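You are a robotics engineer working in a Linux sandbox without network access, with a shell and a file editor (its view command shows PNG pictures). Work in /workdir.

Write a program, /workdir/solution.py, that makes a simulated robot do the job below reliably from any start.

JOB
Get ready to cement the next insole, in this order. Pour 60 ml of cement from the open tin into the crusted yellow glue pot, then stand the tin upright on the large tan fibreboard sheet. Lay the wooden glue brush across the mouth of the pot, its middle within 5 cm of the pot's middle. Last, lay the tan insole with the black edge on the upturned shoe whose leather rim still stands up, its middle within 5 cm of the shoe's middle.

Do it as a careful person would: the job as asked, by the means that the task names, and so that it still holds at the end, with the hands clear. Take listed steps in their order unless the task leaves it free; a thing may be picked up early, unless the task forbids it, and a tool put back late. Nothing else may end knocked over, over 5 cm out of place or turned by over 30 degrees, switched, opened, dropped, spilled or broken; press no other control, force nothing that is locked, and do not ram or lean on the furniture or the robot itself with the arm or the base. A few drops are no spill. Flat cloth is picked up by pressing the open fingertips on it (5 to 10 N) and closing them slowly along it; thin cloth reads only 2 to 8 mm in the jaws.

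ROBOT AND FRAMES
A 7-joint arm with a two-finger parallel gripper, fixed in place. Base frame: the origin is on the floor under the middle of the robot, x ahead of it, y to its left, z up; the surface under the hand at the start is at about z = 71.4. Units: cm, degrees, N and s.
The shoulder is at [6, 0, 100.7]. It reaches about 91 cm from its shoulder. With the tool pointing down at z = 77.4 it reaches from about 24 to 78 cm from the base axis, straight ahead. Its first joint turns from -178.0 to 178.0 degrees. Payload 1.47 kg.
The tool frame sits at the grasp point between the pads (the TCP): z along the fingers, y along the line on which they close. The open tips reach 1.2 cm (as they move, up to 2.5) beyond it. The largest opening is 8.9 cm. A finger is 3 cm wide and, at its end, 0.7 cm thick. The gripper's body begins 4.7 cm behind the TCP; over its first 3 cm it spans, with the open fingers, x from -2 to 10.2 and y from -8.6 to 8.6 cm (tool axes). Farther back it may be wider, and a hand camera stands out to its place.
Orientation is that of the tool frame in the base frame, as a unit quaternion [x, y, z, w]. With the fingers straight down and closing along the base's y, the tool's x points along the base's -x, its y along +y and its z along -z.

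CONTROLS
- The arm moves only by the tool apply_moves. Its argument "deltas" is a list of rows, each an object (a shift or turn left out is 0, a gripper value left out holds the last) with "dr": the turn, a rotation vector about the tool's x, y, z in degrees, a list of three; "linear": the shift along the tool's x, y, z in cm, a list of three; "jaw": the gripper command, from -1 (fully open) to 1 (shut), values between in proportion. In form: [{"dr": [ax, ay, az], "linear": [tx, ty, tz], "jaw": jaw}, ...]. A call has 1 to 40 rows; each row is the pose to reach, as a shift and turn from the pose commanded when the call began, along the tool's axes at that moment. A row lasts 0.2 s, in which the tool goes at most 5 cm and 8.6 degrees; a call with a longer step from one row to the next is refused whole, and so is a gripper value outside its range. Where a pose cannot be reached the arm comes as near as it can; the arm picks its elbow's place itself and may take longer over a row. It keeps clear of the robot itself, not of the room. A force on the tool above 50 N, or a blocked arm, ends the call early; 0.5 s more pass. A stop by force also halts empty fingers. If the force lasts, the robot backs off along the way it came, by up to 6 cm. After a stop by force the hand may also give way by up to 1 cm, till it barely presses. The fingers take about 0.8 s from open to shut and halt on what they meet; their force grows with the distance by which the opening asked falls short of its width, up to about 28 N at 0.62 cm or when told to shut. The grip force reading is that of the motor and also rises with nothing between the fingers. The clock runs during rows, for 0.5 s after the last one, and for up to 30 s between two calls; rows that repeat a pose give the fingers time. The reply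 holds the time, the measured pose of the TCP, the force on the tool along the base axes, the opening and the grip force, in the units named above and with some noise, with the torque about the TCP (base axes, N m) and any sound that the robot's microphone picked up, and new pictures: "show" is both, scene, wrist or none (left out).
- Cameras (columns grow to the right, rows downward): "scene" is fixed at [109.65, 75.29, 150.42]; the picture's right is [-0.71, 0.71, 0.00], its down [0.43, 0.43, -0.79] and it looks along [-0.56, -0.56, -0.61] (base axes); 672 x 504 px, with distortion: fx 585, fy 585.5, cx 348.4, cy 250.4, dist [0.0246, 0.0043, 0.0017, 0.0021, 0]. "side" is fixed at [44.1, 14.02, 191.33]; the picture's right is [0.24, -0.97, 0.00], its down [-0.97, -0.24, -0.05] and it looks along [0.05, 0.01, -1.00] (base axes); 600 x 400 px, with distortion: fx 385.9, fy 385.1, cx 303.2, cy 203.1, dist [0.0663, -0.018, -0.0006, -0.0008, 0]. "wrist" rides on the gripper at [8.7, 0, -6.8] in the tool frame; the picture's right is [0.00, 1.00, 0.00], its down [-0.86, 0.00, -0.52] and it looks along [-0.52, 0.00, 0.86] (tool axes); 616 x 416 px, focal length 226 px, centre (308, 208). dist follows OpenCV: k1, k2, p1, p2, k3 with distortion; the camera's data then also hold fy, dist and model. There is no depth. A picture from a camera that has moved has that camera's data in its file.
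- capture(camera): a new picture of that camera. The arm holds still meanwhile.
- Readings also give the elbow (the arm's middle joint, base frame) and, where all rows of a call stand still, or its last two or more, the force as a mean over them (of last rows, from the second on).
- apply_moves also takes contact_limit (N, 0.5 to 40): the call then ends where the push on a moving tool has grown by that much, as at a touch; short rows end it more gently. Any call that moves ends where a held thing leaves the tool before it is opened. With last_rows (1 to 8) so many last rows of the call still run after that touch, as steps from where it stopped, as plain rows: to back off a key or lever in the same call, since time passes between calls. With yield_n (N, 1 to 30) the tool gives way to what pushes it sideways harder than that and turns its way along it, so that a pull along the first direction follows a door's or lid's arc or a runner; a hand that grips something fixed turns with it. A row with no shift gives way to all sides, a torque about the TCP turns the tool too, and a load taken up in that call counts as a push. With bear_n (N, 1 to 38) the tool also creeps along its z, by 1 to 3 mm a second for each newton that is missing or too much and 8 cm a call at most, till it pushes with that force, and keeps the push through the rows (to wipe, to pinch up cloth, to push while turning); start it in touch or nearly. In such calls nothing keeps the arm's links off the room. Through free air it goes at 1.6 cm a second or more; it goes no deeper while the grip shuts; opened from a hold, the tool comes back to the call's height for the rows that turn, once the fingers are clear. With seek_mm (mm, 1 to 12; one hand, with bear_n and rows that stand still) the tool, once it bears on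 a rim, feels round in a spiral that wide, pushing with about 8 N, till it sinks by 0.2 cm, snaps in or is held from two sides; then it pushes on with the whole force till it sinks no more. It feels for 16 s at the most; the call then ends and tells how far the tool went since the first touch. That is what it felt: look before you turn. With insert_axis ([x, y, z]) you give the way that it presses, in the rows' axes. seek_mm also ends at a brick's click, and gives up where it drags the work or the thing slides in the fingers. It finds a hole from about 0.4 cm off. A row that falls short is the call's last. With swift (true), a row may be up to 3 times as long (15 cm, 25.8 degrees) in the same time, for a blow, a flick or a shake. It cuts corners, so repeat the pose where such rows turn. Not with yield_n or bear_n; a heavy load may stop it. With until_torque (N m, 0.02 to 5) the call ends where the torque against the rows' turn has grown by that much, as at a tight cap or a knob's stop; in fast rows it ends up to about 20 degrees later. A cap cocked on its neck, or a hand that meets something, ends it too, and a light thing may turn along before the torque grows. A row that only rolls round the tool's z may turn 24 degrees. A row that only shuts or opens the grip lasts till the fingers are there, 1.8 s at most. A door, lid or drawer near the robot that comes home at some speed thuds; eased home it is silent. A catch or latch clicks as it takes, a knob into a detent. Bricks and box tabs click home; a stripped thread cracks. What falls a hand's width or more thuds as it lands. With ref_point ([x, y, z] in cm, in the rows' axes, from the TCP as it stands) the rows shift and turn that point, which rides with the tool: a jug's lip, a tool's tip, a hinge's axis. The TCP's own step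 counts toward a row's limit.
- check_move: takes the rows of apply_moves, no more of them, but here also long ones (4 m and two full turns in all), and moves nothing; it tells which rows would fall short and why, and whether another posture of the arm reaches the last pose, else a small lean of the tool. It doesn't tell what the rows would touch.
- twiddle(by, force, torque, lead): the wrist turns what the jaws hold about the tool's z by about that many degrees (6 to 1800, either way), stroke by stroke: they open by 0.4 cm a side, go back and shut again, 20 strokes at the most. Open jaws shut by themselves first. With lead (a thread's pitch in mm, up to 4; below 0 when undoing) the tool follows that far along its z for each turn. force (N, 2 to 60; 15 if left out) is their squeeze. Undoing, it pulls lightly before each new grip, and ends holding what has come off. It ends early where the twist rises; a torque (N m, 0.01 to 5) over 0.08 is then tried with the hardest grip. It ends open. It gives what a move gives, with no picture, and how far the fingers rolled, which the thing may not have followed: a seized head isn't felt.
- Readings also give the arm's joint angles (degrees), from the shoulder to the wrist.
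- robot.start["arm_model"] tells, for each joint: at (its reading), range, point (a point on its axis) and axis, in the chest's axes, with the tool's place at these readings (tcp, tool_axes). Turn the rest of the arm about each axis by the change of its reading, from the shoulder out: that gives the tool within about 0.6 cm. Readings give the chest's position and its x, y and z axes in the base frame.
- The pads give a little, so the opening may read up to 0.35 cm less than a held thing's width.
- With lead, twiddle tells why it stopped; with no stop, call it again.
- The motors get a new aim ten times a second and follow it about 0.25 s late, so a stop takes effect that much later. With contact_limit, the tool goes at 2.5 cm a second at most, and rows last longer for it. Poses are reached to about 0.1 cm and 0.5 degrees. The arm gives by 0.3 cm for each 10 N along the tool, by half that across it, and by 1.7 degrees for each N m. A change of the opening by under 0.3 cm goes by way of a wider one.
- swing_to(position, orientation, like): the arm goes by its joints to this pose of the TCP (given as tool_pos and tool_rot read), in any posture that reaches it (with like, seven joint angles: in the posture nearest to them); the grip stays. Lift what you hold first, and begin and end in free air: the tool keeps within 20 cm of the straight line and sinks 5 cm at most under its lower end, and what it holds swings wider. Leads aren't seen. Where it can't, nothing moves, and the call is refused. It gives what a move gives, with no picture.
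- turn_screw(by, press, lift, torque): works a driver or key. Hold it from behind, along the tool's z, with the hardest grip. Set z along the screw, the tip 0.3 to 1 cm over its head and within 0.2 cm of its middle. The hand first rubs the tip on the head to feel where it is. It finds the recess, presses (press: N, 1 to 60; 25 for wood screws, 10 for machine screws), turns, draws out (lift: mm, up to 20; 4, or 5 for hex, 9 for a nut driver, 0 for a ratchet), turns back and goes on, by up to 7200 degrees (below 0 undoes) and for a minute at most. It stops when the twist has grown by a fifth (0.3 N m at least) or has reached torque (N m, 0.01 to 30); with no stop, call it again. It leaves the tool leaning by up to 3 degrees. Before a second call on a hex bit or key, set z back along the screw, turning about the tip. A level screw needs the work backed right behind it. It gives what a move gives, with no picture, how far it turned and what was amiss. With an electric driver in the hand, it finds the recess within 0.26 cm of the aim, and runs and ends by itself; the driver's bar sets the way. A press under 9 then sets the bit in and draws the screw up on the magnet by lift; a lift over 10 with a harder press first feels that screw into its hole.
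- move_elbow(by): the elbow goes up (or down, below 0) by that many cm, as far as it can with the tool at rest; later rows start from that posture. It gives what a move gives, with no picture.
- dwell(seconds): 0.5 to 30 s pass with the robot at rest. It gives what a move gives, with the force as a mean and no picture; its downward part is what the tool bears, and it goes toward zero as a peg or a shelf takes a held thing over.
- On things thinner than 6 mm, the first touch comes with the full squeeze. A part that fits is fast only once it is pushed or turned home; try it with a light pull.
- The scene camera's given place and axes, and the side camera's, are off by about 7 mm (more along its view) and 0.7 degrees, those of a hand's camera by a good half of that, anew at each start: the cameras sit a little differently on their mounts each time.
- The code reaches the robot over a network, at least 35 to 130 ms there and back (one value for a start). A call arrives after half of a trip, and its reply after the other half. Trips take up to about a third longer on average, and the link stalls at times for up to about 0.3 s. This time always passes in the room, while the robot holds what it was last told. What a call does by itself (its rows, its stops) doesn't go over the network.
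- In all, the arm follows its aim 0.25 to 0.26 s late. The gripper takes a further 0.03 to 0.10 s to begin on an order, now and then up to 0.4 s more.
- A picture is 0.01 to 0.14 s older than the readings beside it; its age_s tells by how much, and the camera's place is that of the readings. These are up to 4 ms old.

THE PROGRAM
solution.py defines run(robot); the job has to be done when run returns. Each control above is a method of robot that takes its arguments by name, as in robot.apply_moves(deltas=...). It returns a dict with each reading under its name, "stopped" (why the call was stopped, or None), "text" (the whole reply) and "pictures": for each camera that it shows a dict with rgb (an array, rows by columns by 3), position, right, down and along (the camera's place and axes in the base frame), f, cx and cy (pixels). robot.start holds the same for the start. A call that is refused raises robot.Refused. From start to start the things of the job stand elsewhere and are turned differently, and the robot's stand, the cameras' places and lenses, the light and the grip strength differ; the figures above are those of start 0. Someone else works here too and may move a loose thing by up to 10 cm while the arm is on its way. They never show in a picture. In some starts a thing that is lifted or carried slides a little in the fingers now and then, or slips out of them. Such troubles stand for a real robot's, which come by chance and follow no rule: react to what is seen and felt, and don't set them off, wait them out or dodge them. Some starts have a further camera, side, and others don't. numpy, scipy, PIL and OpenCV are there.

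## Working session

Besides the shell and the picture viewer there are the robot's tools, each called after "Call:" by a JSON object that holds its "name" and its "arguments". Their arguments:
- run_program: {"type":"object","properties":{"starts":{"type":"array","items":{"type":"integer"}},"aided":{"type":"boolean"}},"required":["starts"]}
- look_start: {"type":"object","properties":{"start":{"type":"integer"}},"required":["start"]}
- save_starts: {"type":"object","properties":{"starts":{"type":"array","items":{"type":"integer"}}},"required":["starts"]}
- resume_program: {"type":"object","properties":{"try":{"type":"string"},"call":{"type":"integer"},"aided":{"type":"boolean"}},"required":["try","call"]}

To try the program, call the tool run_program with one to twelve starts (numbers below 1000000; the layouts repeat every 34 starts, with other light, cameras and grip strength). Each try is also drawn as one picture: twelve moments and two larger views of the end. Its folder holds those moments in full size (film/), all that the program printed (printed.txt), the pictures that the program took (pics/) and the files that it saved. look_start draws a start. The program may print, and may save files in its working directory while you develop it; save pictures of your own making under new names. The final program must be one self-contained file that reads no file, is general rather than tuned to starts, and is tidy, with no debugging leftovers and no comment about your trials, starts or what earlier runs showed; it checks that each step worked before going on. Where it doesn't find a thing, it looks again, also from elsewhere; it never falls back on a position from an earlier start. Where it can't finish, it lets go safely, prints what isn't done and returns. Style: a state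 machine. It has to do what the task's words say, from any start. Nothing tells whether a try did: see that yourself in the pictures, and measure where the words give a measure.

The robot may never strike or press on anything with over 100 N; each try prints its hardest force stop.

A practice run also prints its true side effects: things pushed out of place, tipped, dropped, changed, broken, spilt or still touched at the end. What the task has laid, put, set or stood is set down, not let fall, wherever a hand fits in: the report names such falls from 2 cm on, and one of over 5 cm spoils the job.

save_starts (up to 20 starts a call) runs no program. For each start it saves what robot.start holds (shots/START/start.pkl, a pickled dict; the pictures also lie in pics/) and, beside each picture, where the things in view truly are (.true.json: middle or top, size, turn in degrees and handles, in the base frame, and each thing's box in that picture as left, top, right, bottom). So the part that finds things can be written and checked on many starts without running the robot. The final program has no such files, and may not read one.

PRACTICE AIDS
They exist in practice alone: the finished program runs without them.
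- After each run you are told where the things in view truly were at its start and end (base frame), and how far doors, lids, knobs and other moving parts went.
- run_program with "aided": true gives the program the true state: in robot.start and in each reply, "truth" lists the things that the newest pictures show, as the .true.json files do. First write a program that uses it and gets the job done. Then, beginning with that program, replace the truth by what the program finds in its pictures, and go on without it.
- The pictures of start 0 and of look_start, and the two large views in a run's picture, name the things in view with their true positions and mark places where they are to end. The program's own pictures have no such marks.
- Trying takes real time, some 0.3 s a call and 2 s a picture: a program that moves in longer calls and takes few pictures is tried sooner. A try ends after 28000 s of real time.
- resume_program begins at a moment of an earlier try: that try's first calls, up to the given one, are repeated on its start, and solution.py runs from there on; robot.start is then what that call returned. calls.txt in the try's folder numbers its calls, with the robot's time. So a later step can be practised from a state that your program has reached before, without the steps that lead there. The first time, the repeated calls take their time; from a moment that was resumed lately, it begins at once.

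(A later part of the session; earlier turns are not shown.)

Call:
{"name": "run_program", "arguments": {"starts": [1020,1023,1026,1029,1032,1035,1038,1041,1044,1047,1050,1053]}}

```text
start 1020: the program ran to its end; ended at 1116 s after 116 calls; force stops 0; side effects: none; picture: runs/029_start1020/film.png
truly, at the start (base frame, cm): cement tin middle [45.3, -17.8, 77.5], turned 23.0 degrees; yellow glue pot middle [47.4, 38.3, 75.3], turned -120.0 degrees; tan fibreboard sheet middle [49.5, 55.6, 72.1], turned -90.0 degrees; glue brush middle [40.9, 4.4, 72.4], turned -90.0 degrees; leather-backed tan insole middle [56.6, 10.0, 75.3], turned -75.0 degrees; cemented black shoe middle [80.0, -7.0, 78.4], turned 90.0 degrees; blue lighter middle [46.8, 26.5, 72.5], turned -70.0 degrees; lighter button middle [47.4, 23.1, 72.6], slid to -0.0 (shut 0.0, open 0.4); red wire end middle [43.5, 31.1, 72.1], turned -90.0 degrees; bent red copper wire middle [50.4, 19.5, 72.3], turned -89.0 degrees; curved fibreboard strip middle [45.3, 10.4, 72.2], turned -90.0 degrees; clear plastic bag middle [53.8, 32.3, 73.2]; black 28 cm right-foot rubber sole middle [60.5, 15.2, 74.6], turned -36.0 degrees; black 28 cm right-foot rubber sole middle [61.6, 17.5, 73.0], turned -34.0 degrees; plain tan insole middle [57.9, 10.7, 74.3], turned -102.0 degrees; wide fibreboard strip middle [55.3, 11.8, 72.1], turned -90.0 degrees
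truly, at the end (base frame, cm): cement tin middle [49.5, 55.4, 77.7], turned -82.0 degrees; yellow glue pot middle [47.4, 38.3, 75.3], turned -120.0 degrees; tan fibreboard sheet middle [49.5, 55.6, 72.1], turned -90.0 degrees; glue brush middle [46.9, 39.3, 79.0], turned -47.0 degrees; leather-backed tan insole middle [80.4, -6.6, 84.9], turned 89.0 degrees; cemented black shoe middle [80.0, -7.0, 78.4], turned 90.0 degrees; cemented shoe right side margin middle [76.1, -1.9, 83.8], turned to 72.2 degrees (shut 0.0, open 72.0); cemented shoe right waist margin middle [77.6, -8.9, 83.6], turned to 70.5 degrees (shut 0.0, open 72.0); cemented shoe right toe margin middle [76.7, 4.0, 83.9], turned to 72.0 degrees (shut 0.0, open 72.0); cemented shoe right quarter margin middle [77.2, -15.4, 83.6], turned to 72.0 degrees (shut 0.0, open 72.0); cemented shoe left waist margin middle [83.3, -8.9, 83.6], turned to 72.0 degrees (shut 0.0, open 72.0); cemented shoe left side margin middle [84.2, -1.9, 83.8], turned to 71.5 degrees (shut 0.0, open 72.0); cemented shoe toe tip margin middle [79.7, 7.0, 83.9], turned to 72.0 degrees (shut 0.0, open 72.0); cemented shoe right heel corner margin middle [77.6, -19.5, 83.6], turned to 72.0 degrees (shut 0.0, open 72.0); cemented shoe left toe margin middle [82.8, 4.0, 83.9], turned to 71.9 degrees (shut 0.0, open 72.0); cemented shoe left quarter margin middle [83.0, -15.4, 83.6], turned to 71.6 degrees (shut 0.0, open 72.0)
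truly, parts that move: lighter button slides from 0 (shut) to 4 (open) mm: -0 at the start, -0 to -0 on the way, -0 at the end; cemented shoe right side margin turns from 0 (shut) to 72 (open) degrees: 72 at the start, 72 to 72.2 on the way, 72.2 at the end; cemented shoe right toe margin turns from 0 (shut) to 72 (open) degrees: 72 at the start, 72 to 72 on the way, 72 at the end; lasting pincers handle turns from 0 (shut) to 32 (open) degrees: 3.9 at the start, 3.9 to 3.9 on the way, 3.9 at the end; cemented shoe right quarter margin turns from 0 (shut) to 72 (open) degrees: 72 at the start, 72 to 72 on the way, 72 at the end; left stove knob turns from 0 (shut) to 150 (open) degrees: 0 at the start, 0 to 0 on the way, 0 at the end; cemented shoe right heel corner margin turns from 0 (shut) to 72 (open) degrees: 72 at the start, 72 to 72 on the way, 72 at the end; tack pulling nippers handle turns from 0 (shut) to 32 (open) degrees: 4 at the start, 4 to 4 on the way, 4 at the end
Done; about 60 ml were poured.

start 1023: the program ran to its end; ended at 1109 s after 162 calls; force stops 0; side effects: none; picture: runs/029_start1023/film.png
truly, at the start (base frame, cm): cement tin middle [50.8, -4.7, 77.5], turned 78.0 degrees; yellow glue pot middle [52.4, 48.3, 75.3], turned -120.0 degrees; tan fibreboard sheet middle [54.5, 65.6, 72.1], turned -90.0 degrees; glue brush middle [45.9, 14.4, 72.4], turned -90.0 degrees; leather-backed tan insole middle [61.6, 20.0, 75.3], turned -75.0 degrees; cemented black shoe middle [85.0, 3.0, 78.4], turned 90.0 degrees; red wire end middle [48.5, 41.1, 72.1], turned -90.0 degrees
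truly, at the end (base frame, cm): cement tin middle [52.1, 62.0, 77.7], turned -51.0 degrees; yellow glue pot middle [52.2, 48.3, 75.3], turned -120.0 degrees; tan fibreboard sheet middle [54.5, 65.6, 72.1], turned -90.0 degrees; glue brush middle [51.7, 49.4, 79.0], turned -49.0 degrees; leather-backed tan insole middle [85.3, 2.9, 84.9], turned 88.0 degrees; cemented black shoe middle [85.0, 3.0, 78.4], turned 90.0 degrees; cemented shoe right side margin middle [81.1, 8.1, 83.8], turned to 73.3 degrees (shut 0.0, open 72.0); cemented shoe right waist margin middle [82.7, 1.1, 83.6], turned to 68.5 degrees (shut 0.0, open 72.0); cemented shoe right quarter margin middle [82.2, -5.4, 83.6], turned to 71.9 degrees (shut 0.0, open 72.0); cemented shoe right toe margin middle [81.7, 14.0, 83.9], turned to 72.0 degrees (shut 0.0, open 72.0); cemented shoe left waist margin middle [88.3, 1.1, 83.6], turned to 72.0 degrees (shut 0.0, open 72.0); cemented shoe right heel corner margin middle [82.6, -9.5, 83.6], turned to 71.6 degrees (shut 0.0, open 72.0); cemented shoe left side margin middle [89.1, 8.1, 83.8], turned to 69.7 degrees (shut 0.0, open 72.0); cemented shoe left quarter margin middle [88.0, -5.4, 83.6], turned to 72.0 degrees (shut 0.0, open 72.0); cemented shoe heel back margin middle [85.0, -11.0, 83.6], turned to 72.0 degrees (shut 0.0, open 72.0); cemented shoe toe tip margin middle [84.7, 17.0, 83.9], turned to 72.0 degrees (shut 0.0, open 72.0)
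truly, parts that move: lighter button slides from 0 (shut) to 4 (open) mm: -0 at the start, -0 to -0 on the way, -0 at the end; lasting pincers handle turns from 0 (shut) to 32 (open) degrees: 3.9 at the start, 3.9 to 3.9 on the way, 3.9 at the end; cemented shoe right side margin turns from 0 (shut) to 72 (open) degrees: 72 at the start, 72 to 73.3 on the way, 73.3 at the end; left stove knob turns from 0 (shut) to 150 (open) degrees: 0 at the start, 0 to 0 on the way, 0 at the end; tack pulling nippers handle turns from 0 (shut) to 32 (open) degrees: 4 at the start, 4 to 4 on the way, 4 at the end; cemented shoe right heel corner margin turns from 0 (shut) to 72 (open) degrees: 72 at the start, 71.6 to 72 on the way, 71.6 at the end; cemented shoe right quarter margin turns from 0 (shut) to 72 (open) degrees: 72 at the start, 71.9 to 72 on the way, 71.9 at the end; cemented shoe right waist margin turns from 0 (shut) to 72 (open) degrees: 72 at the start, 68.5 to 72 on the way, 68.5 at the end
regrip_tin: the tin had slid down in the fingers
regrip_tin: the tin had slid down in the fingers
take_tin: it slipped out of the fingers
take_brush: it slipped out of the fingers
Done; about 59 ml were poured.

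start 1026: the program ran to its end; ended at 971 s after 107 calls; force stops 0; side effects: none; picture: runs/029_start1026/film.png
truly, at the start (base frame, cm): cement tin middle [49.9, -4.9, 77.5], turned -84.0 degrees; yellow glue pot middle [52.5, 48.3, 75.3], turned -120.0 degrees; tan fibreboard sheet middle [54.5, 65.6, 72.1], turned -90.0 degrees; glue brush middle [45.9, 14.4, 72.4], turned -90.0 degrees; leather-backed tan insole middle [61.6, 20.0, 75.3], turned -75.0 degrees; cemented black shoe middle [85.0, 3.0, 78.4], turned 90.0 degrees; fibreboard chip middle [53.1, 3.4, 72.1], turned -90.0 degrees; fibreboard sliver middle [56.7, 9.9, 72.1], turned -90.0 degrees; curved fibreboard strip middle [50.3, 20.4, 72.2], turned -90.0 degrees; short fibreboard strip middle [61.7, 9.3, 72.1], turned -90.0 degrees; packet of tacks middle [58.8, 17.0, 72.3], turned -62.0 degrees; lasting pincers middle [64.7, -1.9, 72.7], turned 82.0 degrees; plain tan insole middle [62.9, 20.6, 74.3], turned -102.0 degrees; lasting pincers handle middle [66.1, -0.7, 72.6], turned to 3.9 degrees (shut 0.0, open 32.0); wide fibreboard strip middle [60.3, 21.7, 72.1], turned -90.0 degrees; bent red copper wire middle [55.4, 29.5, 72.3], turned -89.0 degrees
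truly, at the end (base frame, cm): cement tin middle [52.3, 62.4, 77.7], turned 157.0 degrees; yellow glue pot middle [52.5, 48.3, 75.3], turned -120.0 degrees; tan fibreboard sheet middle [54.4, 65.5, 72.1], turned -90.0 degrees; glue brush middle [51.8, 49.2, 79.0], turned -49.0 degrees; leather-backed tan insole middle [85.3, 2.8, 84.9], turned 88.0 degrees; cemented black shoe middle [85.0, 3.0, 78.4], turned 90.0 degrees; cemented shoe right side margin middle [81.1, 8.1, 83.8], turned to 74.4 degrees (shut 0.0, open 72.0); cemented shoe right waist margin middle [82.6, 1.1, 83.6], turned to 71.4 degrees (shut 0.0, open 72.0); cemented shoe right quarter margin middle [82.2, -5.4, 83.6], turned to 71.5 degrees (shut 0.0, open 72.0); cemented shoe right toe margin middle [81.7, 14.0, 83.9], turned to 72.0 degrees (shut 0.0, open 72.0); cemented shoe right heel corner margin middle [82.6, -9.5, 83.6], turned to 71.7 degrees (shut 0.0, open 72.0); cemented shoe left waist margin middle [88.3, 1.1, 83.6], turned to 72.0 degrees (shut 0.0, open 72.0); cemented shoe left quarter margin middle [88.0, -5.4, 83.6], turned to 72.0 degrees (shut 0.0, open 72.0); cemented shoe left side margin middle [89.2, 8.1, 83.8], turned to 72.0 degrees (shut 0.0, open 72.0); cemented shoe heel back margin middle [85.0, -11.0, 83.6], turned to 72.0 degrees (shut 0.0, open 72.0); cemented shoe toe tip margin middle [84.7, 16.9, 83.9], turned to 72.0 degrees (shut 0.0, open 72.0)
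truly, parts that move: lasting pincers handle turns from 0 (shut) to 32 (open) degrees: 3.9 at the start, 3.9 to 3.9 on the way, 3.9 at the end; left stove knob turns from 0 (shut) to 150 (open) degrees: 0 at the start, 0 to 0 on the way, 0 at the end; lighter button slides from 0 (shut) to 4 (open) mm: -0 at the start, -0 to -0 on the way, -0 at the end; cemented shoe right quarter margin turns from 0 (shut) to 72 (open) degrees: 72 at the start, 71.5 to 72 on the way, 71.5 at the end; tack pulling nippers handle turns from 0 (shut) to 32 (open) degrees: 4 at the start, 4 to 4 on the way, 4 at the end; cemented shoe right heel corner margin turns from 0 (shut) to 72 (open) degrees: 72 at the start, 71.7 to 72 on the way, 71.7 at the end; cemented shoe right waist margin turns from 0 (shut) to 72 (open) degrees: 72 at the start, 71.4 to 72 on the way, 71.4 at the end; cemented shoe right toe margin turns from 0 (shut) to 72 (open) degrees: 72 at the start, 72 to 72 on the way, 72 at the end
Done; about 59 ml were poured.

start 1029: the program ran to its end; ended at 976 s after 110 calls; force stops 0; side effects: none; picture: runs/029_start1029/film.png
truly, at the start (base frame, cm): cement tin middle [54.3, 9.1, 77.5], turned 10.0 degrees; yellow glue pot middle [13.5, 53.5, 75.3], turned -75.0 degrees; tan fibreboard sheet middle [2.7, 67.3, 72.1], turned -45.0 degrees; glue brush middle [32.9, 24.9, 72.4], turned -45.0 degrees; leather-backed tan insole middle [40.0, 40.1, 75.3], turned -30.0 degrees; cemented black shoe middle [68.5, 44.6, 78.4], turned 135.0 degrees; clear plastic bag middle [22.3, 53.8, 73.2]; blue lighter middle [21.4, 44.8, 72.5], turned -25.0 degrees; red wire end middle [15.8, 45.7, 72.1], turned -45.0 degrees; lighter button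 middle [24.2, 42.8, 72.6], slid to -0.0 (shut 0.0, open 0.4); bent red copper wire middle [28.9, 42.4, 72.3], turned -44.0 degrees; black 28 cm right-foot rubber sole middle [39.1, 46.5, 74.6], turned 9.0 degrees; taupe leather offcut middle [25.0, 64.1, 72.2], turned -45.0 degrees; black 28 cm right-foot rubber sole middle [38.2, 48.9, 73.0], turned 11.0 degrees; black leather vamp middle [33.9, 59.4, 72.1], turned -45.0 degrees; pink foam offcut middle [27.5, 66.7, 72.1], turned -45.0 degrees
truly, at the end (base frame, cm): cement tin middle [3.0, 67.4, 77.7], turned -89.0 degrees; yellow glue pot middle [13.5, 53.5, 75.3], turned -75.0 degrees; tan fibreboard sheet middle [2.7, 67.3, 72.1], turned -45.0 degrees; glue brush middle [12.3, 53.7, 79.0], turned -3.0 degrees; leather-backed tan insole middle [68.8, 44.8, 84.9], turned 134.0 degrees; cemented black shoe middle [68.5, 44.6, 78.4], turned 135.0 degrees; cemented shoe right side margin middle [62.2, 45.4, 83.8], turned to 71.7 degrees (shut 0.0, open 72.0); cemented shoe right waist margin middle [68.2, 41.6, 83.6], turned to 69.8 degrees (shut 0.0, open 72.0); cemented shoe right toe margin middle [58.4, 50.0, 83.9], turned to 72.0 degrees (shut 0.0, open 72.0); cemented shoe right quarter margin middle [72.6, 36.6, 83.6], turned to 71.6 degrees (shut 0.0, open 72.0); cemented shoe left waist margin middle [72.3, 45.6, 83.6], turned to 72.0 degrees (shut 0.0, open 72.0); cemented shoe left side margin middle [67.9, 51.1, 83.8], turned to 69.6 degrees (shut 0.0, open 72.0); cemented shoe toe tip margin middle [58.5, 54.2, 83.9], turned to 72.0 degrees (shut 0.0, open 72.0); cemented shoe left toe margin middle [62.8, 54.3, 83.9], turned to 72.0 degrees (shut 0.0, open 72.0); cemented shoe right heel corner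 margin middle [75.7, 34.0, 83.6], turned to 72.0 degrees (shut 0.0, open 72.0); cemented shoe left quarter margin middle [76.7, 40.8, 83.6], turned to 72.3 degrees (shut 0.0, open 72.0)
truly, parts that move: lighter button slides from 0 (shut) to 4 (open) mm: -0 at the start, -0 to -0 on the way, -0 at the end; lasting pincers handle turns from 0 (shut) to 32 (open) degrees: 3.9 at the start, 3.9 to 3.9 on the way, 3.9 at the end; cemented shoe right side margin turns from 0 (shut) to 72 (open) degrees: 72 at the start, 71.7 to 72 on the way, 71.7 at the end; left stove knob turns from 0 (shut) to 150 (open) degrees: 0 at the start, 0 to 0 on the way, 0 at the end; tack pulling nippers handle turns from 0 (shut) to 32 (open) degrees: 4 at the start, 4 to 4 on the way, 4 at the end; cemented shoe right heel corner margin turns from 0 (shut) to 72 (open) degrees: 72 at the start, 72 to 72 on the way, 72 at the end; cemented shoe right quarter margin turns from 0 (shut) to 72 (open) degrees: 72 at the start, 71.6 to 72 on the way, 71.6 at the end; cemented shoe right toe margin turns from 0 (shut) to 72 (open) degrees: 72 at the start, 72 to 72 on the way, 72 at the end
Done; about 59 ml were poured.

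start 1032: the program ran to its end; ended at 1121 s after 117 calls; force stops 0; side effects: none; picture: runs/029_start1032/film.png
truly, at the start (base frame, cm): cement tin middle [30.9, -45.9, 77.6], turned -91.0 degrees; yellow glue pot middle [71.2, -10.0, 75.3], turned -165.0 degrees; tan fibreboard sheet middle [85.0, 0.8, 72.1], turned -135.0 degrees; glue brush middle [42.6, -29.3, 72.4], turned -135.0 degrees; leather-backed tan insole middle [57.7, -36.4, 75.3], turned -120.0 degrees; cemented black shoe middle [62.2, -65.0, 78.4], turned 45.0 degrees; left stove knob middle [-2.3, -38.6, 81.5], turned to 0.0 degrees (shut 0.0, open 150.0); fibreboard chip middle [39.9, -42.2, 72.1], turned -135.0 degrees; tack pulling nippers middle [20.6, -68.5, 72.7], turned 50.0 degrees; tack pulling nippers handle middle [22.6, -68.3, 72.6], turned to 4.0 degrees (shut 0.0, open 32.0); fibreboard sliver middle [47.1, -40.2, 72.1], turned -135.0 degrees
truly, at the end (base frame, cm): cement tin middle [81.7, 0.4, 77.7], turned 155.0 degrees; yellow glue pot middle [71.2, -10.0, 75.3], turned -165.0 degrees; tan fibreboard sheet middle [84.9, 0.8, 72.1], turned -135.0 degrees; glue brush middle [71.2, -9.2, 79.0], turned -90.0 degrees; leather-backed tan insole middle [63.2, -65.5, 84.4], turned 44.0 degrees; cemented black shoe middle [62.2, -65.0, 78.4], turned 45.0 degrees; cemented shoe right side margin middle [63.1, -58.7, 83.8], turned to 72.0 degrees (shut 0.0, open 72.0); cemented shoe right waist margin middle [59.2, -64.7, 83.6], turned to 72.9 degrees (shut 0.0, open 72.0); cemented shoe right toe margin middle [67.7, -54.9, 83.9], turned to 72.0 degrees (shut 0.0, open 72.0); cemented shoe right quarter margin middle [54.3, -69.0, 83.6],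 turned to 72.0 degrees (shut 0.0, open 72.0); cemented shoe left waist margin middle [63.2, -68.7, 83.6], turned to 72.0 degrees (shut 0.0, open 72.0); cemented shoe left side margin middle [68.8, -64.4, 83.8], turned to 73.0 degrees (shut 0.0, open 72.0); cemented shoe right heel corner margin middle [51.7, -72.2, 83.6], turned to 72.0 degrees (shut 0.0, open 72.0); cemented shoe toe tip margin middle [71.9, -55.0, 83.9], turned to 72.0 degrees (shut 0.0, open 72.0); cemented shoe left toe margin middle [72.0, -59.2, 83.9], turned to 71.5 degrees (shut 0.0, open 72.0); cemented shoe left quarter margin middle [58.4, -73.1, 83.6], turned to 72.0 degrees (shut 0.0, open 72.0)
truly, parts that move: left stove knob turns from 0 (shut) to 150 (open) degrees: 0 at the start, 0 to 0 on the way, 0 at the end; tack pulling nippers handle turns from 0 (shut) to 32 (open) degrees: 4 at the start, 4 to 4 on the way, 4 at the end; lighter button slides from 0 (shut) to 4 (open) mm: -0 at the start, -0 to -0 on the way, -0 at the end; lasting pincers handle turns from 0 (shut) to 32 (open) degrees: 3.9 at the start, 3.9 to 3.9 on the way, 3.9 at the end; cemented shoe right quarter margin turns from 0 (shut) to 72 (open) degrees: 72 at the start, 72 to 72 on the way, 72 at the end; cemented shoe right heel corner margin turns from 0 (shut) to 72 (open) degrees: 72 at the start, 72 to 72 on the way, 72 at the end; cemented shoe right waist margin turns from 0 (shut) to 72 (open) degrees: 72 at the start, 72 to 72.9 on the way, 72.9 at the end; cemented shoe right toe margin turns from 0 (shut) to 72 (open) degrees: 72 at the start, 72 to 72 on the way, 72 at the end
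Done; about 58 ml were poured.

start 1035: the program ran to its end; ended at 1238 s after 125 calls; force stops 0; side effects: none; picture: runs/029_start1035/film.png
truly, at the start (base frame, cm): cement tin middle [51.3, -9.5, 77.5], turned 19.0 degrees; yellow glue pot middle [52.5, 48.3, 75.3], turned -120.0 degrees; tan fibreboard sheet middle [54.5, 65.6, 72.1], turned -90.0 degrees; glue brush middle [45.9, 14.4, 72.4], turned -90.0 degrees; leather-backed tan insole middle [61.6, 20.0, 75.3], turned -75.0 degrees; cemented black shoe middle [85.0, 3.0, 78.4], turned 90.0 degrees; fibreboard chip middle [53.1, 3.4, 72.1], turned -90.0 degrees; left stove knob middle [20.7, -23.9, 81.5], turned to 0.0 degrees (shut 0.0, open 150.0); fibreboard sliver middle [56.7, 9.9, 72.1], turned -90.0 degrees; lasting pincers middle [64.7, -1.9, 72.7], turned 82.0 degrees; short fibreboard strip middle [61.7, 9.3, 72.1], turned -90.0 degrees; lasting pincers handle middle [66.1, -0.7, 72.6], turned to 3.9 degrees (shut 0.0, open 32.0); curved fibreboard strip middle [50.3, 20.4, 72.2], turned -90.0 degrees; packet of tacks middle [58.8, 17.0, 72.3], turned -62.0 degrees; tack pulling nippers middle [58.0, -28.8, 72.7], turned 95.0 degrees
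truly, at the end (base frame, cm): cement tin middle [52.1, 62.2, 77.7], turned -98.0 degrees; yellow glue pot middle [52.5, 48.3, 75.3], turned -120.0 degrees; tan fibreboard sheet middle [54.5, 65.6, 72.1], turned -90.0 degrees; glue brush middle [52.1, 48.8, 79.0], turned -49.0 degrees; leather-backed tan insole middle [85.1, 3.0, 84.8], turned 90.0 degrees; cemented black shoe middle [85.0, 3.0, 78.4], turned 90.0 degrees; cemented shoe right side margin middle [81.1, 8.1, 83.8], turned to 72.0 degrees (shut 0.0, open 72.0); cemented shoe right waist margin middle [82.6, 1.1, 83.6], turned to 71.5 degrees (shut 0.0, open 72.0); cemented shoe right quarter margin middle [82.2, -5.4, 83.6], turned to 72.0 degrees (shut 0.0, open 72.0); cemented shoe right toe margin middle [81.7, 14.0, 83.9], turned to 72.0 degrees (shut 0.0, open 72.0); cemented shoe right heel corner margin middle [82.6, -9.5, 83.6], turned to 72.0 degrees (shut 0.0, open 72.0); cemented shoe left waist margin middle [88.3, 1.1, 83.6], turned to 72.0 degrees (shut 0.0, open 72.0); cemented shoe left quarter margin middle [88.0, -5.4, 83.6], turned to 71.5 degrees (shut 0.0, open 72.0); cemented shoe left side margin middle [89.2, 8.1, 83.8], turned to 72.0 degrees (shut 0.0, open 72.0); cemented shoe heel back margin middle [85.0, -11.0, 83.6], turned to 72.0 degrees (shut 0.0, open 72.0); cemented shoe toe tip margin middle [84.7, 16.9, 83.9], turned to 72.0 degrees (shut 0.0, open 72.0)
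truly, parts that move: left stove knob turns from 0 (shut) to 150 (open) degrees: 0 at the start, 0 to 0 on the way, 0 at the end; lasting pincers handle turns from 0 (shut) to 32 (open) degrees: 3.9 at the start, 3.9 to 3.9 on the way, 3.9 at the end; lighter button slides from 0 (shut) to 4 (open) mm: -0 at the start, -0 to -0 on the way, -0 at the end; tack pulling nippers handle turns from 0 (shut) to 32 (open) degrees: 4 at the start, 4 to 4 on the way, 4 at the end; cemented shoe right quarter margin turns from 0 (shut) to 72 (open) degrees: 72 at the start, 72 to 72 on the way, 72 at the end; cemented shoe right heel corner margin turns from 0 (shut) to 72 (open) degrees: 72 at the start, 72 to 72 on the way, 72 at the end; cemented shoe right waist margin turns from 0 (shut) to 72 (open) degrees: 72 at the start, 71.5 to 72 on the way, 71.5 at the end; cemented shoe right toe margin turns from 0 (shut) to 72 (open) degrees: 72 at the start, 72 to 72 on the way, 72 at the end
Done; about 58 ml were poured.

start 1038: the program ran to its end; ended at 704 s after 90 calls; force stops 0; side effects: none; picture: runs/029_start1038/film.png
truly, at the start (base frame, cm): cement tin middle [49.8, -15.8, 77.5], turned 94.0 degrees; yellow glue pot middle [52.5, 38.3, 75.3], turned -120.0 degrees; tan fibreboard sheet middle [54.5, 55.6, 72.1], turned -90.0 degrees; glue brush middle [45.9, 4.4, 72.4], turned -90.0 degrees; leather-backed tan insole middle [61.6, 10.0, 75.3], turned -75.0 degrees; cemented black shoe middle [85.0, -7.0, 78.4], turned 90.0 degrees; fibreboard chip middle [53.1, -6.6, 72.1], turned -90.0 degrees; fibreboard sliver middle [56.7, -0.1, 72.1], turned -90.0 degrees; lasting pincers middle [64.7, -11.9, 72.7], turned 82.0 degrees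; short fibreboard strip middle [61.7, -0.7, 72.1], turned -90.0 degrees; lasting pincers handle middle [66.1, -10.7, 72.6], turned to 3.9 degrees (shut 0.0, open 32.0); packet of tacks middle [58.8, 7.0, 72.3], turned -62.0 degrees; curved fibreboard strip middle [50.3, 10.4, 72.2], turned -90.0 degrees; plain tan insole middle [62.9, 10.6, 74.3], turned -102.0 degrees; cemented shoe right side margin middle [81.1, -1.9, 83.8], turned to 72.0 degrees (shut 0.0, open 72.0); cemented shoe right quarter margin middle [82.2, -15.4, 83.6], turned to 72.0 degrees (shut 0.0, open 72.0)
truly, at the end (base frame, cm): cement tin middle [54.4, 55.1, 77.7], turned -17.0 degrees; yellow glue pot middle [52.5, 38.3, 75.3], turned -120.0 degrees; tan fibreboard sheet middle [54.5, 55.6, 72.1], turned -90.0 degrees; glue brush middle [52.0, 38.6, 79.0], turned -46.0 degrees; leather-backed tan insole middle [85.3, -6.7, 84.9], turned 88.0 degrees; cemented black shoe middle [85.0, -7.0, 78.4], turned 90.0 degrees; cemented shoe right side margin middle [81.1, -1.9, 83.8], turned to 72.3 degrees (shut 0.0, open 72.0); cemented shoe right waist margin middle [82.6, -8.9, 83.6], turned to 70.5 degrees (shut 0.0, open 72.0); cemented shoe right toe margin middle [81.7, 4.0, 83.9], turned to 72.0 degrees (shut 0.0, open 72.0); cemented shoe right quarter margin middle [82.2, -15.4, 83.6], turned to 71.6 degrees (shut 0.0, open 72.0); cemented shoe left waist margin middle [88.3, -8.9, 83.6], turned to 72.0 degrees (shut 0.0, open 72.0); cemented shoe left side margin middle [89.1, -1.9, 83.8], turned to 71.2 degrees (shut 0.0, open 72.0); cemented shoe right heel corner margin middle [82.6, -19.5, 83.6], turned to 72.0 degrees (shut 0.0, open 72.0); cemented shoe toe tip margin middle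 [84.7, 6.9, 83.9], turned to 72.0 degrees (shut 0.0, open 72.0); cemented shoe left quarter margin middle [88.0, -15.4, 83.6], turned to 72.0 degrees (shut 0.0, open 72.0); cemented shoe heel back margin middle [85.0, -21.0, 83.6], turned to 72.0 degrees (shut 0.0, open 72.0)
truly, parts that move: lasting pincers handle turns from 0 (shut) to 32 (open) degrees: 3.9 at the start, 3.9 to 3.9 on the way, 3.9 at the end; cemented shoe right side margin turns from 0 (shut) to 72 (open) degrees: 72 at the start, 72 to 72.3 on the way, 72.3 at the end; cemented shoe right quarter margin turns from 0 (shut) to 72 (open) degrees: 72 at the start, 71.6 to 72 on the way, 71.6 at the end; left stove knob turns from 0 (shut) to 150 (open) degrees: 0 at the start, 0 to 0 on the way, 0 at the end; lighter button slides from 0 (shut) to 4 (open) mm: -0 at the start, -0 to -0 on the way, -0 at the end; tack pulling nippers handle turns from 0 (shut) to 32 (open) degrees: 4 at the start, 4 to 4 on the way, 4 at the end; cemented shoe right heel corner margin turns from 0 (shut) to 72 (open) degrees: 72 at the start, 72 to 72 on the way, 72 at the end; cemented shoe right waist margin turns from 0 (shut) to 72 (open) degrees: 72 at the start, 70.5 to 72 on the way, 70.5 at the end
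Done; about 59 ml were poured.

start 1041: the program ran to its end; ended at 1109 s after 116 calls; force stops 0; side effects: none; picture: runs/029_start1041/film.png
truly, at the start (base frame, cm): cement tin middle [52.0, -8.9, 77.5], turned -19.0 degrees; yellow glue pot middle [52.4, 43.3, 75.3], turned -120.0 degrees; tan fibreboard sheet middle [54.5, 60.6, 72.1], turned -90.0 degrees; glue brush middle [45.9, 9.4, 72.4], turned -90.0 degrees; leather-backed tan insole middle [61.6, 15.0, 75.3], turned -75.0 degrees; cemented black shoe middle [85.0, -2.0, 78.4], turned 90.0 degrees; left stove knob middle [20.7, -28.9, 81.5], turned to 0.0 degrees (shut 0.0, open 150.0); fibreboard chip middle [53.1, -1.6, 72.1], turned -90.0 degrees; tack pulling nippers middle [58.0, -33.8, 72.7], turned 95.0 degrees; tack pulling nippers handle middle [59.2, -32.3, 72.6], turned to 4.0 degrees (shut 0.0, open 32.0); lasting pincers middle [64.7, -6.9, 72.7], turned 82.0 degrees; lasting pincers handle middle [66.1, -5.6, 72.6], turned to 3.9 degrees (shut 0.0, open 32.0); fibreboard sliver middle [56.7, 4.9, 72.1], turned -90.0 degrees; short fibreboard strip middle [61.7, 4.3, 72.1], turned -90.0 degrees; cemented shoe right heel corner margin middle [82.6, -14.5, 83.6], turned to 72.0 degrees (shut 0.0, open 72.0); cemented shoe right quarter margin middle [82.2, -10.4, 83.6], turned to 72.0 degrees (shut 0.0, open 72.0)
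truly, at the end (base frame, cm): cement tin middle [52.6, 58.1, 77.7], turned -134.0 degrees; yellow glue pot middle [52.4, 43.3, 75.3], turned -120.0 degrees; tan fibreboard sheet middle [54.5, 60.6, 72.1], turned -90.0 degrees; glue brush middle [51.7, 44.0, 79.0], turned -43.0 degrees; leather-backed tan insole middle [85.3, -2.3, 84.9], turned 89.0 degrees; cemented black shoe middle [85.0, -2.0, 78.4], turned 90.0 degrees; cemented shoe right side margin middle [81.1, 3.1, 83.8], turned to 71.3 degrees (shut 0.0, open 72.0); cemented shoe right waist margin middle [82.7, -3.9, 83.6], turned to 68.5 degrees (shut 0.0, open 72.0); cemented shoe right quarter margin middle [82.2, -10.4, 83.6], turned to 72.9 degrees (shut 0.0, open 72.0); cemented shoe right toe margin middle [81.7, 9.0, 83.9], turned to 72.0 degrees (shut 0.0, open 72.0); cemented shoe left waist margin middle [88.3, -3.9, 83.6], turned to 72.0 degrees (shut 0.0, open 72.0); cemented shoe right heel corner margin middle [82.6, -14.5, 83.6], turned to 72.0 degrees (shut 0.0, open 72.0); cemented shoe left side margin middle [89.1, 3.1, 83.8], turned to 70.3 degrees (shut 0.0, open 72.0); cemented shoe left quarter margin middle [88.1, -10.4, 83.6], turned to 72.7 degrees (shut 0.0, open 72.0); cemented shoe toe tip margin middle [84.7, 12.0, 83.9], turned to 72.0 degrees (shut 0.0, open 72.0); cemented shoe left toe margin middle [87.8, 9.0, 83.9], turned to 71.9 degrees (shut 0.0, open 72.0)
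truly, parts that move: left stove knob turns from 0 (shut) to 150 (open) degrees: 0 at the start, 0 to 0 on the way, 0 at the end; tack pulling nippers handle turns from 0 (shut) to 32 (open) degrees: 4 at the start, 4 to 4 on the way, 4 at the end; lasting pincers handle turns from 0 (shut) to 32 (open) degrees: 3.9 at the start, 3.9 to 3.9 on the way, 3.9 at the end; cemented shoe right heel corner margin turns from 0 (shut) to 72 (open) degrees: 72 at the start, 72 to 72 on the way, 72 at the end; cemented shoe right quarter margin turns from 0 (shut) to 72 (open) degrees: 72 at the start, 72 to 72.9 on the way, 72.9 at the end; lighter button slides from 0 (shut) to 4 (open) mm: -0 at the start, -0 to -0 on the way, -0 at the end; cemented shoe right waist margin turns from 0 (shut) to 72 (open) degrees: 72 at the start, 68.5 to 72 on the way, 68.5 at the end; cemented shoe right side margin turns from 0 (shut) to 72 (open) degrees: 72 at the start, 71.3 to 72 on the way, 71.3 at the end
Done; about 60 ml were poured.

start 1044: the program ran to its end; ended at 1253 s after 125 calls; force stops 0; side effects: none; picture: runs/029_start1044/film.png
truly, at the start (base frame, cm): cement tin middle [49.4, -15.3, 77.5], turned -179.0 degrees; yellow glue pot middle [47.5, 38.3, 75.3], turned -120.0 degrees; tan fibreboard sheet middle [49.5, 55.6, 72.1], turned -90.0 degrees; glue brush middle [40.9, 4.4, 72.4], turned -90.0 degrees; leather-backed tan insole middle [56.6, 10.0, 75.3], turned -75.0 degrees; cemented black shoe middle [80.0, -7.0, 78.4], turned 90.0 degrees; blue lighter middle [46.8, 26.5, 72.5], turned -70.0 degrees; lighter button middle [47.4, 23.1, 72.6], slid to -0.0 (shut 0.0, open 0.4); red wire end middle [43.5, 31.1, 72.1],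 turned -90.0 degrees; clear plastic bag middle [53.9, 32.2, 73.2]; bent red copper wire middle [50.4, 19.5, 72.3], turned -89.0 degrees; black 28 cm right-foot rubber sole middle [60.5, 15.2, 74.6], turned -36.0 degrees; curved fibreboard strip middle [45.3, 10.4, 72.2], turned -90.0 degrees; black 28 cm right-foot rubber sole middle [61.6, 17.5, 73.0], turned -34.0 degrees; plain tan insole middle [57.9, 10.6, 74.3], turned -102.0 degrees; wide fibreboard strip middle [55.3, 11.7, 72.1], turned -90.0 degrees
truly, at the end (base frame, cm): cement tin middle [49.6, 55.3, 77.7], turned 71.0 degrees; yellow glue pot middle [47.5, 38.3, 75.3], turned -120.0 degrees; tan fibreboard sheet middle [49.5, 55.6, 72.1], turned -90.0 degrees; glue brush middle [47.1, 38.8, 79.0], turned -48.0 degrees; leather-backed tan insole middle [80.0, -6.8, 84.8], turned 90.0 degrees; cemented black shoe middle [80.0, -7.0, 78.4], turned 90.0 degrees; cemented shoe right side margin middle [76.1, -1.9, 83.8], turned to 73.9 degrees (shut 0.0, open 72.0); cemented shoe right waist margin middle [77.6, -8.9, 83.6], turned to 68.3 degrees (shut 0.0, open 72.0); cemented shoe right toe margin middle [76.7, 4.0, 83.9], turned to 72.0 degrees (shut 0.0, open 72.0); cemented shoe right quarter margin middle [77.2, -15.4, 83.6], turned to 71.6 degrees (shut 0.0, open 72.0); cemented shoe left waist margin middle [83.3, -8.9, 83.6], turned to 72.0 degrees (shut 0.0, open 72.0); cemented shoe left side margin middle [84.2, -1.9, 83.8], turned to 72.3 degrees (shut 0.0, open 72.0); cemented shoe toe tip margin middle [79.7, 6.9, 83.9], turned to 72.0 degrees (shut 0.0, open 72.0); cemented shoe right heel corner margin middle [77.6, -19.5, 83.6], turned to 71.8 degrees (shut 0.0, open 72.0); cemented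 shoe left toe margin middle [82.8, 4.0, 83.9], turned to 71.7 degrees (shut 0.0, open 72.0); cemented shoe left quarter margin middle [83.0, -15.4, 83.6], turned to 72.0 degrees (shut 0.0, open 72.0)
truly, parts that move: lighter button slides from 0 (shut) to 4 (open) mm: -0 at the start, -0 to -0 on the way, -0 at the end; cemented shoe right toe margin turns from 0 (shut) to 72 (open) degrees: 72 at the start, 72 to 72 on the way, 72 at the end; lasting pincers handle turns from 0 (shut) to 32 (open) degrees: 3.9 at the start, 3.9 to 3.9 on the way, 3.9 at the end; cemented shoe right side margin turns from 0 (shut) to 72 (open) degrees: 72 at the start, 67.7 to 73.9 on the way, 73.9 at the end; cemented shoe right quarter margin turns from 0 (shut) to 72 (open) degrees: 72 at the start, 71.6 to 72 on the way, 71.6 at the end; cemented shoe right waist margin turns from 0 (shut) to 72 (open) degrees: 72 at the start, 68.3 to 72 on the way, 68.3 at the end; left stove knob turns from 0 (shut) to 150 (open) degrees: 0 at the start, 0 to 0 on the way, 0 at the end; tack pulling nippers handle turns from 0 (shut) to 32 (open) degrees: 4 at the start, 4 to 4 on the way, 4 at the end
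Done; about 59 ml were poured.

start 1047: the program ran to its end; ended at 980 s after 106 calls; force stops 0; side effects: none; picture: runs/029_start1047/film.png
truly, at the start (base frame, cm): cement tin middle [49.7, -11.0, 77.5], turned -141.0 degrees; yellow glue pot middle [52.5, 48.3, 75.3], turned -120.0 degrees; tan fibreboard sheet middle [54.5, 65.6, 72.1], turned -90.0 degrees; glue brush middle [45.9, 14.4, 72.4], turned -90.0 degrees; leather-backed tan insole middle [61.6, 20.0, 75.3], turned -75.0 degrees; cemented black shoe middle [85.0, 3.0, 78.4], turned 90.0 degrees; fibreboard chip middle [53.1, 3.4, 72.1], turned -90.0 degrees; left stove knob middle [20.7, -23.9, 81.5], turned to 0.0 degrees (shut 0.0, open 150.0); lasting pincers middle [64.7, -1.9, 72.7], turned 82.0 degrees; fibreboard sliver middle [56.7, 9.9, 72.1], turned -90.0 degrees; lasting pincers handle middle [66.1, -0.7, 72.6], turned to 3.9 degrees (shut 0.0, open 32.0); tack pulling nippers middle [58.0, -28.8, 72.7], turned 95.0 degrees; short fibreboard strip middle [61.7, 9.3, 72.1], turned -90.0 degrees; tack pulling nippers handle middle [59.2, -27.3, 72.6], turned to 4.0 degrees (shut 0.0, open 32.0); packet of tacks middle [58.8, 17.0, 72.3], turned -62.0 degrees; curved fibreboard strip middle [50.3, 20.4, 72.2], turned -90.0 degrees
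truly, at the end (base frame, cm): cement tin middle [52.2, 62.0, 77.7], turned 113.0 degrees; yellow glue pot middle [52.5, 48.3, 75.3], turned -120.0 degrees; tan fibreboard sheet middle [54.5, 65.5, 72.1], turned -90.0 degrees; glue brush middle [52.0, 49.2, 79.0], turned -49.0 degrees; leather-backed tan insole middle [85.2, 2.6, 84.9], turned 90.0 degrees; cemented black shoe middle [85.0, 3.0, 78.4], turned 90.0 degrees; cemented shoe right side margin middle [81.1, 8.1, 83.8], turned to 72.3 degrees (shut 0.0, open 72.0); cemented shoe right waist margin middle [82.6, 1.1, 83.6], turned to 70.6 degrees (shut 0.0, open 72.0); cemented shoe right quarter margin middle [82.2, -5.4, 83.6], turned to 74.0 degrees (shut 0.0, open 72.0); cemented shoe right toe margin middle [81.7, 14.0, 83.9], turned to 72.0 degrees (shut 0.0, open 72.0); cemented shoe right heel corner margin middle [82.6, -9.5, 83.6], turned to 72.0 degrees (shut 0.0, open 72.0); cemented shoe left waist margin middle [88.3, 1.1, 83.6], turned to 72.8 degrees (shut 0.0, open 72.0); cemented shoe left quarter margin middle [88.1, -5.4, 83.6], turned to 75.2 degrees (shut 0.0, open 72.0); cemented shoe left side margin middle [89.1, 8.1, 83.8], turned to 69.2 degrees (shut 0.0, open 72.0); cemented shoe heel back margin middle [85.0, -11.0, 83.6], turned to 72.0 degrees (shut 0.0, open 72.0); cemented shoe toe tip margin middle [84.7, 16.9, 83.9], turned to 72.0 degrees (shut 0.0, open 72.0)
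truly, parts that move: left stove knob turns from 0 (shut) to 150 (open) degrees: 0 at the start, 0 to 0 on the way, 0 at the end; lasting pincers handle turns from 0 (shut) to 32 (open) degrees: 3.9 at the start, 3.9 to 3.9 on the way, 3.9 at the end; tack pulling nippers handle turns from 0 (shut) to 32 (open) degrees: 4 at the start, 4 to 4 on the way, 4 at the end; lighter button slides from 0 (shut) to 4 (open) mm: -0 at the start, -0 to -0 on the way, -0 at the end; cemented shoe right quarter margin turns from 0 (shut) to 72 (open) degrees: 72 at the start, 72 to 74 on the way, 74 at the end; cemented shoe right heel corner margin turns from 0 (shut) to 72 (open) degrees: 72 at the start, 72 to 72 on the way, 72 at the end; cemented shoe heel back margin turns from 0 (shut) to 72 (open) degrees: 72 at the start, 72 to 72 on the way, 72 at the end; cemented shoe right toe margin turns from 0 (shut) to 72 (open) degrees: 72 at the start, 72 to 72 on the way, 72 at the end
Done; about 60 ml were poured.

start 1050: the program ran to its end; ended at 1132 s after 116 calls; force stops 0; side effects: none; picture: runs/029_start1050/film.png
truly, at the start (base frame, cm): cement tin middle [44.8, -16.6, 77.5], turned -50.0 degrees; yellow glue pot middle [47.4, 43.3, 75.3], turned -120.0 degrees; tan fibreboard sheet middle [49.5, 60.6, 72.1], turned -90.0 degrees; glue brush middle [40.9, 9.4, 72.4], turned -90.0 degrees; leather-backed tan insole middle [56.6, 15.0, 75.3], turned -75.0 degrees; cemented black shoe middle [80.0, -2.0, 78.4], turned 90.0 degrees; fibreboard chip middle [48.1, -1.6, 72.1], turned -90.0 degrees; tack pulling nippers middle [53.0, -33.8, 72.7], turned 95.0 degrees; tack pulling nippers handle middle [54.2, -32.3, 72.6], turned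 to 4.0 degrees (shut 0.0, open 32.0); lasting pincers middle [59.7, -6.9, 72.7], turned 82.0 degrees; left stove knob middle [15.7, -28.9, 81.5], turned to 0.0 degrees (shut 0.0, open 150.0); lasting pincers handle middle [61.1, -5.6, 72.6], turned to 3.9 degrees (shut 0.0, open 32.0); fibreboard sliver middle [51.7, 4.9, 72.1], turned -90.0 degrees; cemented shoe right heel corner margin middle [77.6, -14.5, 83.6], turned to 72.0 degrees (shut 0.0, open 72.0); cemented shoe right quarter margin middle [77.2, -10.4, 83.6], turned to 72.0 degrees (shut 0.0, open 72.0); short fibreboard strip middle [56.7, 4.3, 72.1], turned -90.0 degrees
truly, at the end (base frame, cm): cement tin middle [49.1, 60.1, 77.7], turned -152.0 degrees; yellow glue pot middle [47.4, 43.3, 75.3], turned -120.0 degrees; tan fibreboard sheet middle [49.5, 60.6, 72.1], turned -90.0 degrees; glue brush middle [46.8, 44.4, 79.0], turned -50.0 degrees; leather-backed tan insole middle [79.8, -1.9, 84.2], turned 92.0 degrees; cemented black shoe middle [80.0, -2.0, 78.4], turned 90.0 degrees; cemented shoe right side margin middle [76.1, 3.1, 83.8], turned to 73.2 degrees (shut 0.0, open 72.0); cemented shoe right waist margin middle [77.6, -3.9, 83.6], turned to 69.6 degrees (shut 0.0, open 72.0); cemented shoe right quarter margin middle [77.2, -10.4, 83.6], turned to 71.7 degrees (shut 0.0, open 72.0); cemented shoe right toe margin middle [76.7, 9.0, 83.9], turned to 72.0 degrees (shut 0.0, open 72.0); cemented shoe left waist margin middle [83.3, -3.9, 83.6], turned to 72.0 degrees (shut 0.0, open 72.0); cemented shoe right heel corner margin middle [77.6, -14.5, 83.6], turned to 72.0 degrees (shut 0.0, open 72.0); cemented shoe left side margin middle [84.2, 3.1, 83.8], turned to 73.7 degrees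 (shut 0.0, open 72.0); cemented shoe left quarter margin middle [83.1, -10.4, 83.6], turned to 73.2 degrees (shut 0.0, open 72.0); cemented shoe toe tip margin middle [79.7, 12.0, 83.9], turned to 72.0 degrees (shut 0.0, open 72.0); cemented shoe left toe margin middle [82.8, 9.0, 83.9], turned to 71.8 degrees (shut 0.0, open 72.0)
truly, parts that move: tack pulling nippers handle turns from 0 (shut) to 32 (open) degrees: 4 at the start, 4 to 4 on the way, 4 at the end; left stove knob turns from 0 (shut) to 150 (open) degrees: 0 at the start, 0 to 0 on the way, 0 at the end; lasting pincers handle turns from 0 (shut) to 32 (open) degrees: 3.9 at the start, 3.9 to 3.9 on the way, 3.9 at the end; cemented shoe right heel corner margin turns from 0 (shut) to 72 (open) degrees: 72 at the start, 72 to 72 on the way, 72 at the end; cemented shoe right quarter margin turns from 0 (shut) to 72 (open) degrees: 72 at the start, 71.7 to 72 on the way, 71.7 at the end; lighter button slides from 0 (shut) to 4 (open) mm: -0 at the start, -0 to -0 on the way, -0 at the end; cemented shoe right side margin turns from 0 (shut) to 72 (open) degrees: 72 at the start, 72 to 73.2 on the way, 73.2 at the end; cemented shoe right toe margin turns from 0 (shut) to 72 (open) degrees: 72 at the start, 72 to 72 on the way, 72 at the end
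Done; about 59 ml were poured.

start 1053: the program ran to its end; ended at 977 s after 107 calls; force stops 0; side effects: none; picture: runs/029_start1053/film.png
truly, at the start (base frame, cm): cement tin middle [54.9, 9.1, 77.5], turned -101.0 degrees; yellow glue pot middle [13.6, 53.5, 75.3], turned -75.0 degrees; tan fibreboard sheet middle [2.7, 67.3, 72.1], turned -45.0 degrees; glue brush middle [32.9, 24.9, 72.4], turned -45.0 degrees; leather-backed tan insole middle [40.0, 40.0, 75.3], turned -30.0 degrees; cemented black shoe middle [68.6, 44.5, 78.4], turned 135.0 degrees; red wire end middle [15.8, 45.7, 72.1], turned -45.0 degrees; blue lighter middle [21.4, 44.8, 72.5], turned -25.0 degrees; clear plastic bag middle [22.3, 53.8, 73.2]; lighter button middle [24.2, 42.8, 72.6], slid to -0.0 (shut 0.0, open 0.4); bent red copper wire middle [29.0, 42.4, 72.3], turned -44.0 degrees; taupe leather offcut middle [25.0, 64.1, 72.2], turned -45.0 degrees; black 28 cm right-foot rubber sole middle [39.1, 46.4, 74.6], turned 9.0 degrees; curved fibreboard strip middle [31.7, 32.3, 72.2], turned -45.0 degrees; black 28 cm right-foot rubber sole middle [38.3, 48.9, 73.0], turned 11.0 degrees; pink foam offcut middle [27.5, 66.7, 72.1], turned -45.0 degrees
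truly, at the end (base frame, cm): cement tin middle [3.0, 67.0, 77.7], turned 161.0 degrees; yellow glue pot middle [13.6, 53.5, 75.3], turned -75.0 degrees; tan fibreboard sheet middle [2.7, 67.3, 72.1], turned -45.0 degrees; glue brush middle [12.8, 53.9, 79.0], turned -9.0 degrees; leather-backed tan insole middle [68.7, 45.0, 84.9], turned 134.0 degrees; cemented black shoe middle [68.6, 44.5, 78.4], turned 135.0 degrees; cemented shoe right side margin middle [62.2, 45.4, 83.8], turned to 74.5 degrees (shut 0.0, open 72.0); cemented shoe right waist margin middle [68.3, 41.6, 83.6], turned to 69.2 degrees (shut 0.0, open 72.0); cemented shoe right toe margin middle [58.4, 50.0, 83.9], turned to 72.0 degrees (shut 0.0, open 72.0); cemented shoe right quarter margin middle [72.6, 36.6, 83.6], turned to 72.0 degrees (shut 0.0, open 72.0); cemented shoe left waist margin middle [72.3, 45.5, 83.6], turned to 72.0 degrees (shut 0.0, open 72.0); cemented shoe left side margin middle [67.9, 51.1, 83.8], turned to 70.8 degrees (shut 0.0, open 72.0); cemented shoe toe tip margin middle [58.5, 54.2, 83.9], turned to 72.0 degrees (shut 0.0, open 72.0); cemented shoe left toe margin middle [62.8, 54.3, 83.9], turned to 72.1 degrees (shut 0.0, open 72.0); cemented shoe right heel corner margin middle [75.7, 34.0, 83.6], turned to 72.0 degrees (shut 0.0, open 72.0); cemented shoe heel back margin middle [78.5, 34.7, 83.6], turned to 72.0 degrees (shut 0.0, open 72.0)
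truly, parts that move: lighter button slides from 0 (shut) to 4 (open) mm: -0 at the start, -0 to -0 on the way, -0 at the end; lasting pincers handle turns from 0 (shut) to 32 (open) degrees: 3.9 at the start, 3.9 to 3.9 on the way, 3.9 at the end; cemented shoe right side margin turns from 0 (shut) to 72 (open) degrees: 72 at the start, 72 to 74.5 on the way, 74.5 at the end; left stove knob turns from 0 (shut) to 150 (open) degrees: 0 at the start, 0 to 0 on the way, 0 at the end; tack pulling nippers handle turns from 0 (shut) to 32 (open) degrees: 4 at the start, 4 to 4 on the way, 4 at the end; cemented shoe right heel corner margin turns from 0 (shut) to 72 (open) degrees: 72 at the start, 72 to 72 on the way, 72 at the end; cemented shoe right quarter margin turns from 0 (shut) to 72 (open) degrees: 72 at the start, 72 to 72 on the way, 72 at the end; cemented shoe heel back margin turns from 0 (shut) to 72 (open) degrees: 72 at the start, 72 to 72 on the way, 72 at the end
Done; about 60 ml were poured.
```

```bash
cd /workdir && ls runs/029_start1023 runs/029_start1023/pics | head -70 | tr '\n' ' '; cat > dev/ends.py <<'E'
import sys,glob,cv2,numpy as np
# montage of the check picture after laying the brush (index -k) and the last picture
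run,out,which=sys.argv[1:4]; ims=[]
for d in sorted(glob.glob(f'/workdir/runs/{run}_start*')):
    f=sorted(glob.glob(d+'/pics/*wrist.png'))[int(which)]
    im=cv2.imread(f)[0:300,100:520]; cv2.putText(im,d.split('start')[-1],(5,22),0,0.7,(0,0,255),2); ims.append(im)
while len(ims)%4: ims.append(np.zeros_like(ims[0]))
cv2.imwrite('/workdir/out/'+out,np.vstack([np.hstack(ims[i:i+4]) for i in range(0,len(ims),4)]))
E
python3 dev/ends.py 029 e1.png -7; python3 dev/ends.py 029 e2.png -1
```

```text
runs/029_start1023: calls.txt film film.png pics printed.txt solution.py  runs/029_start1023/pics: 000_scene.json 000_scene.png 000_side.json 000_side.png 000_wrist.json 000_wrist.png 003_wrist.json 003_wrist.png 005_wrist.json 005_wrist.png 006_wrist.json 006_wrist.png 008_wrist.json 008_wrist.png 009_wrist.json 009_wrist.png 011_wrist.json 011_wrist.png 012_wrist.json 012_wrist.png 014_wrist.json 014_wrist.png 017_wrist.json 017_wrist.png 022_wrist.json 022_wrist.png 024_wrist.json 024_wrist.png 026_wrist.json 026_wrist.png 035_wrist.json 035_wrist.png 038_wrist.json 038_wrist.png 043_wrist.json 043_wrist.png 053_wrist.json 053_wrist.png 055_wrist.json 055_wrist.png 060_wrist.json 060_wrist.png 061_wrist.json 061_wrist.png 063_wrist.json 063_wrist.png 064_wrist.json 064_wrist.png 065_wrist.json 065_wrist.png 067_wrist.json 067_wrist.png 069_wrist.json 069_wrist.png 074_wrist.json 074_wrist.png 075_wrist.json 075_wrist.png 077_wrist.json 077_wrist.png 083_wrist.json 
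```

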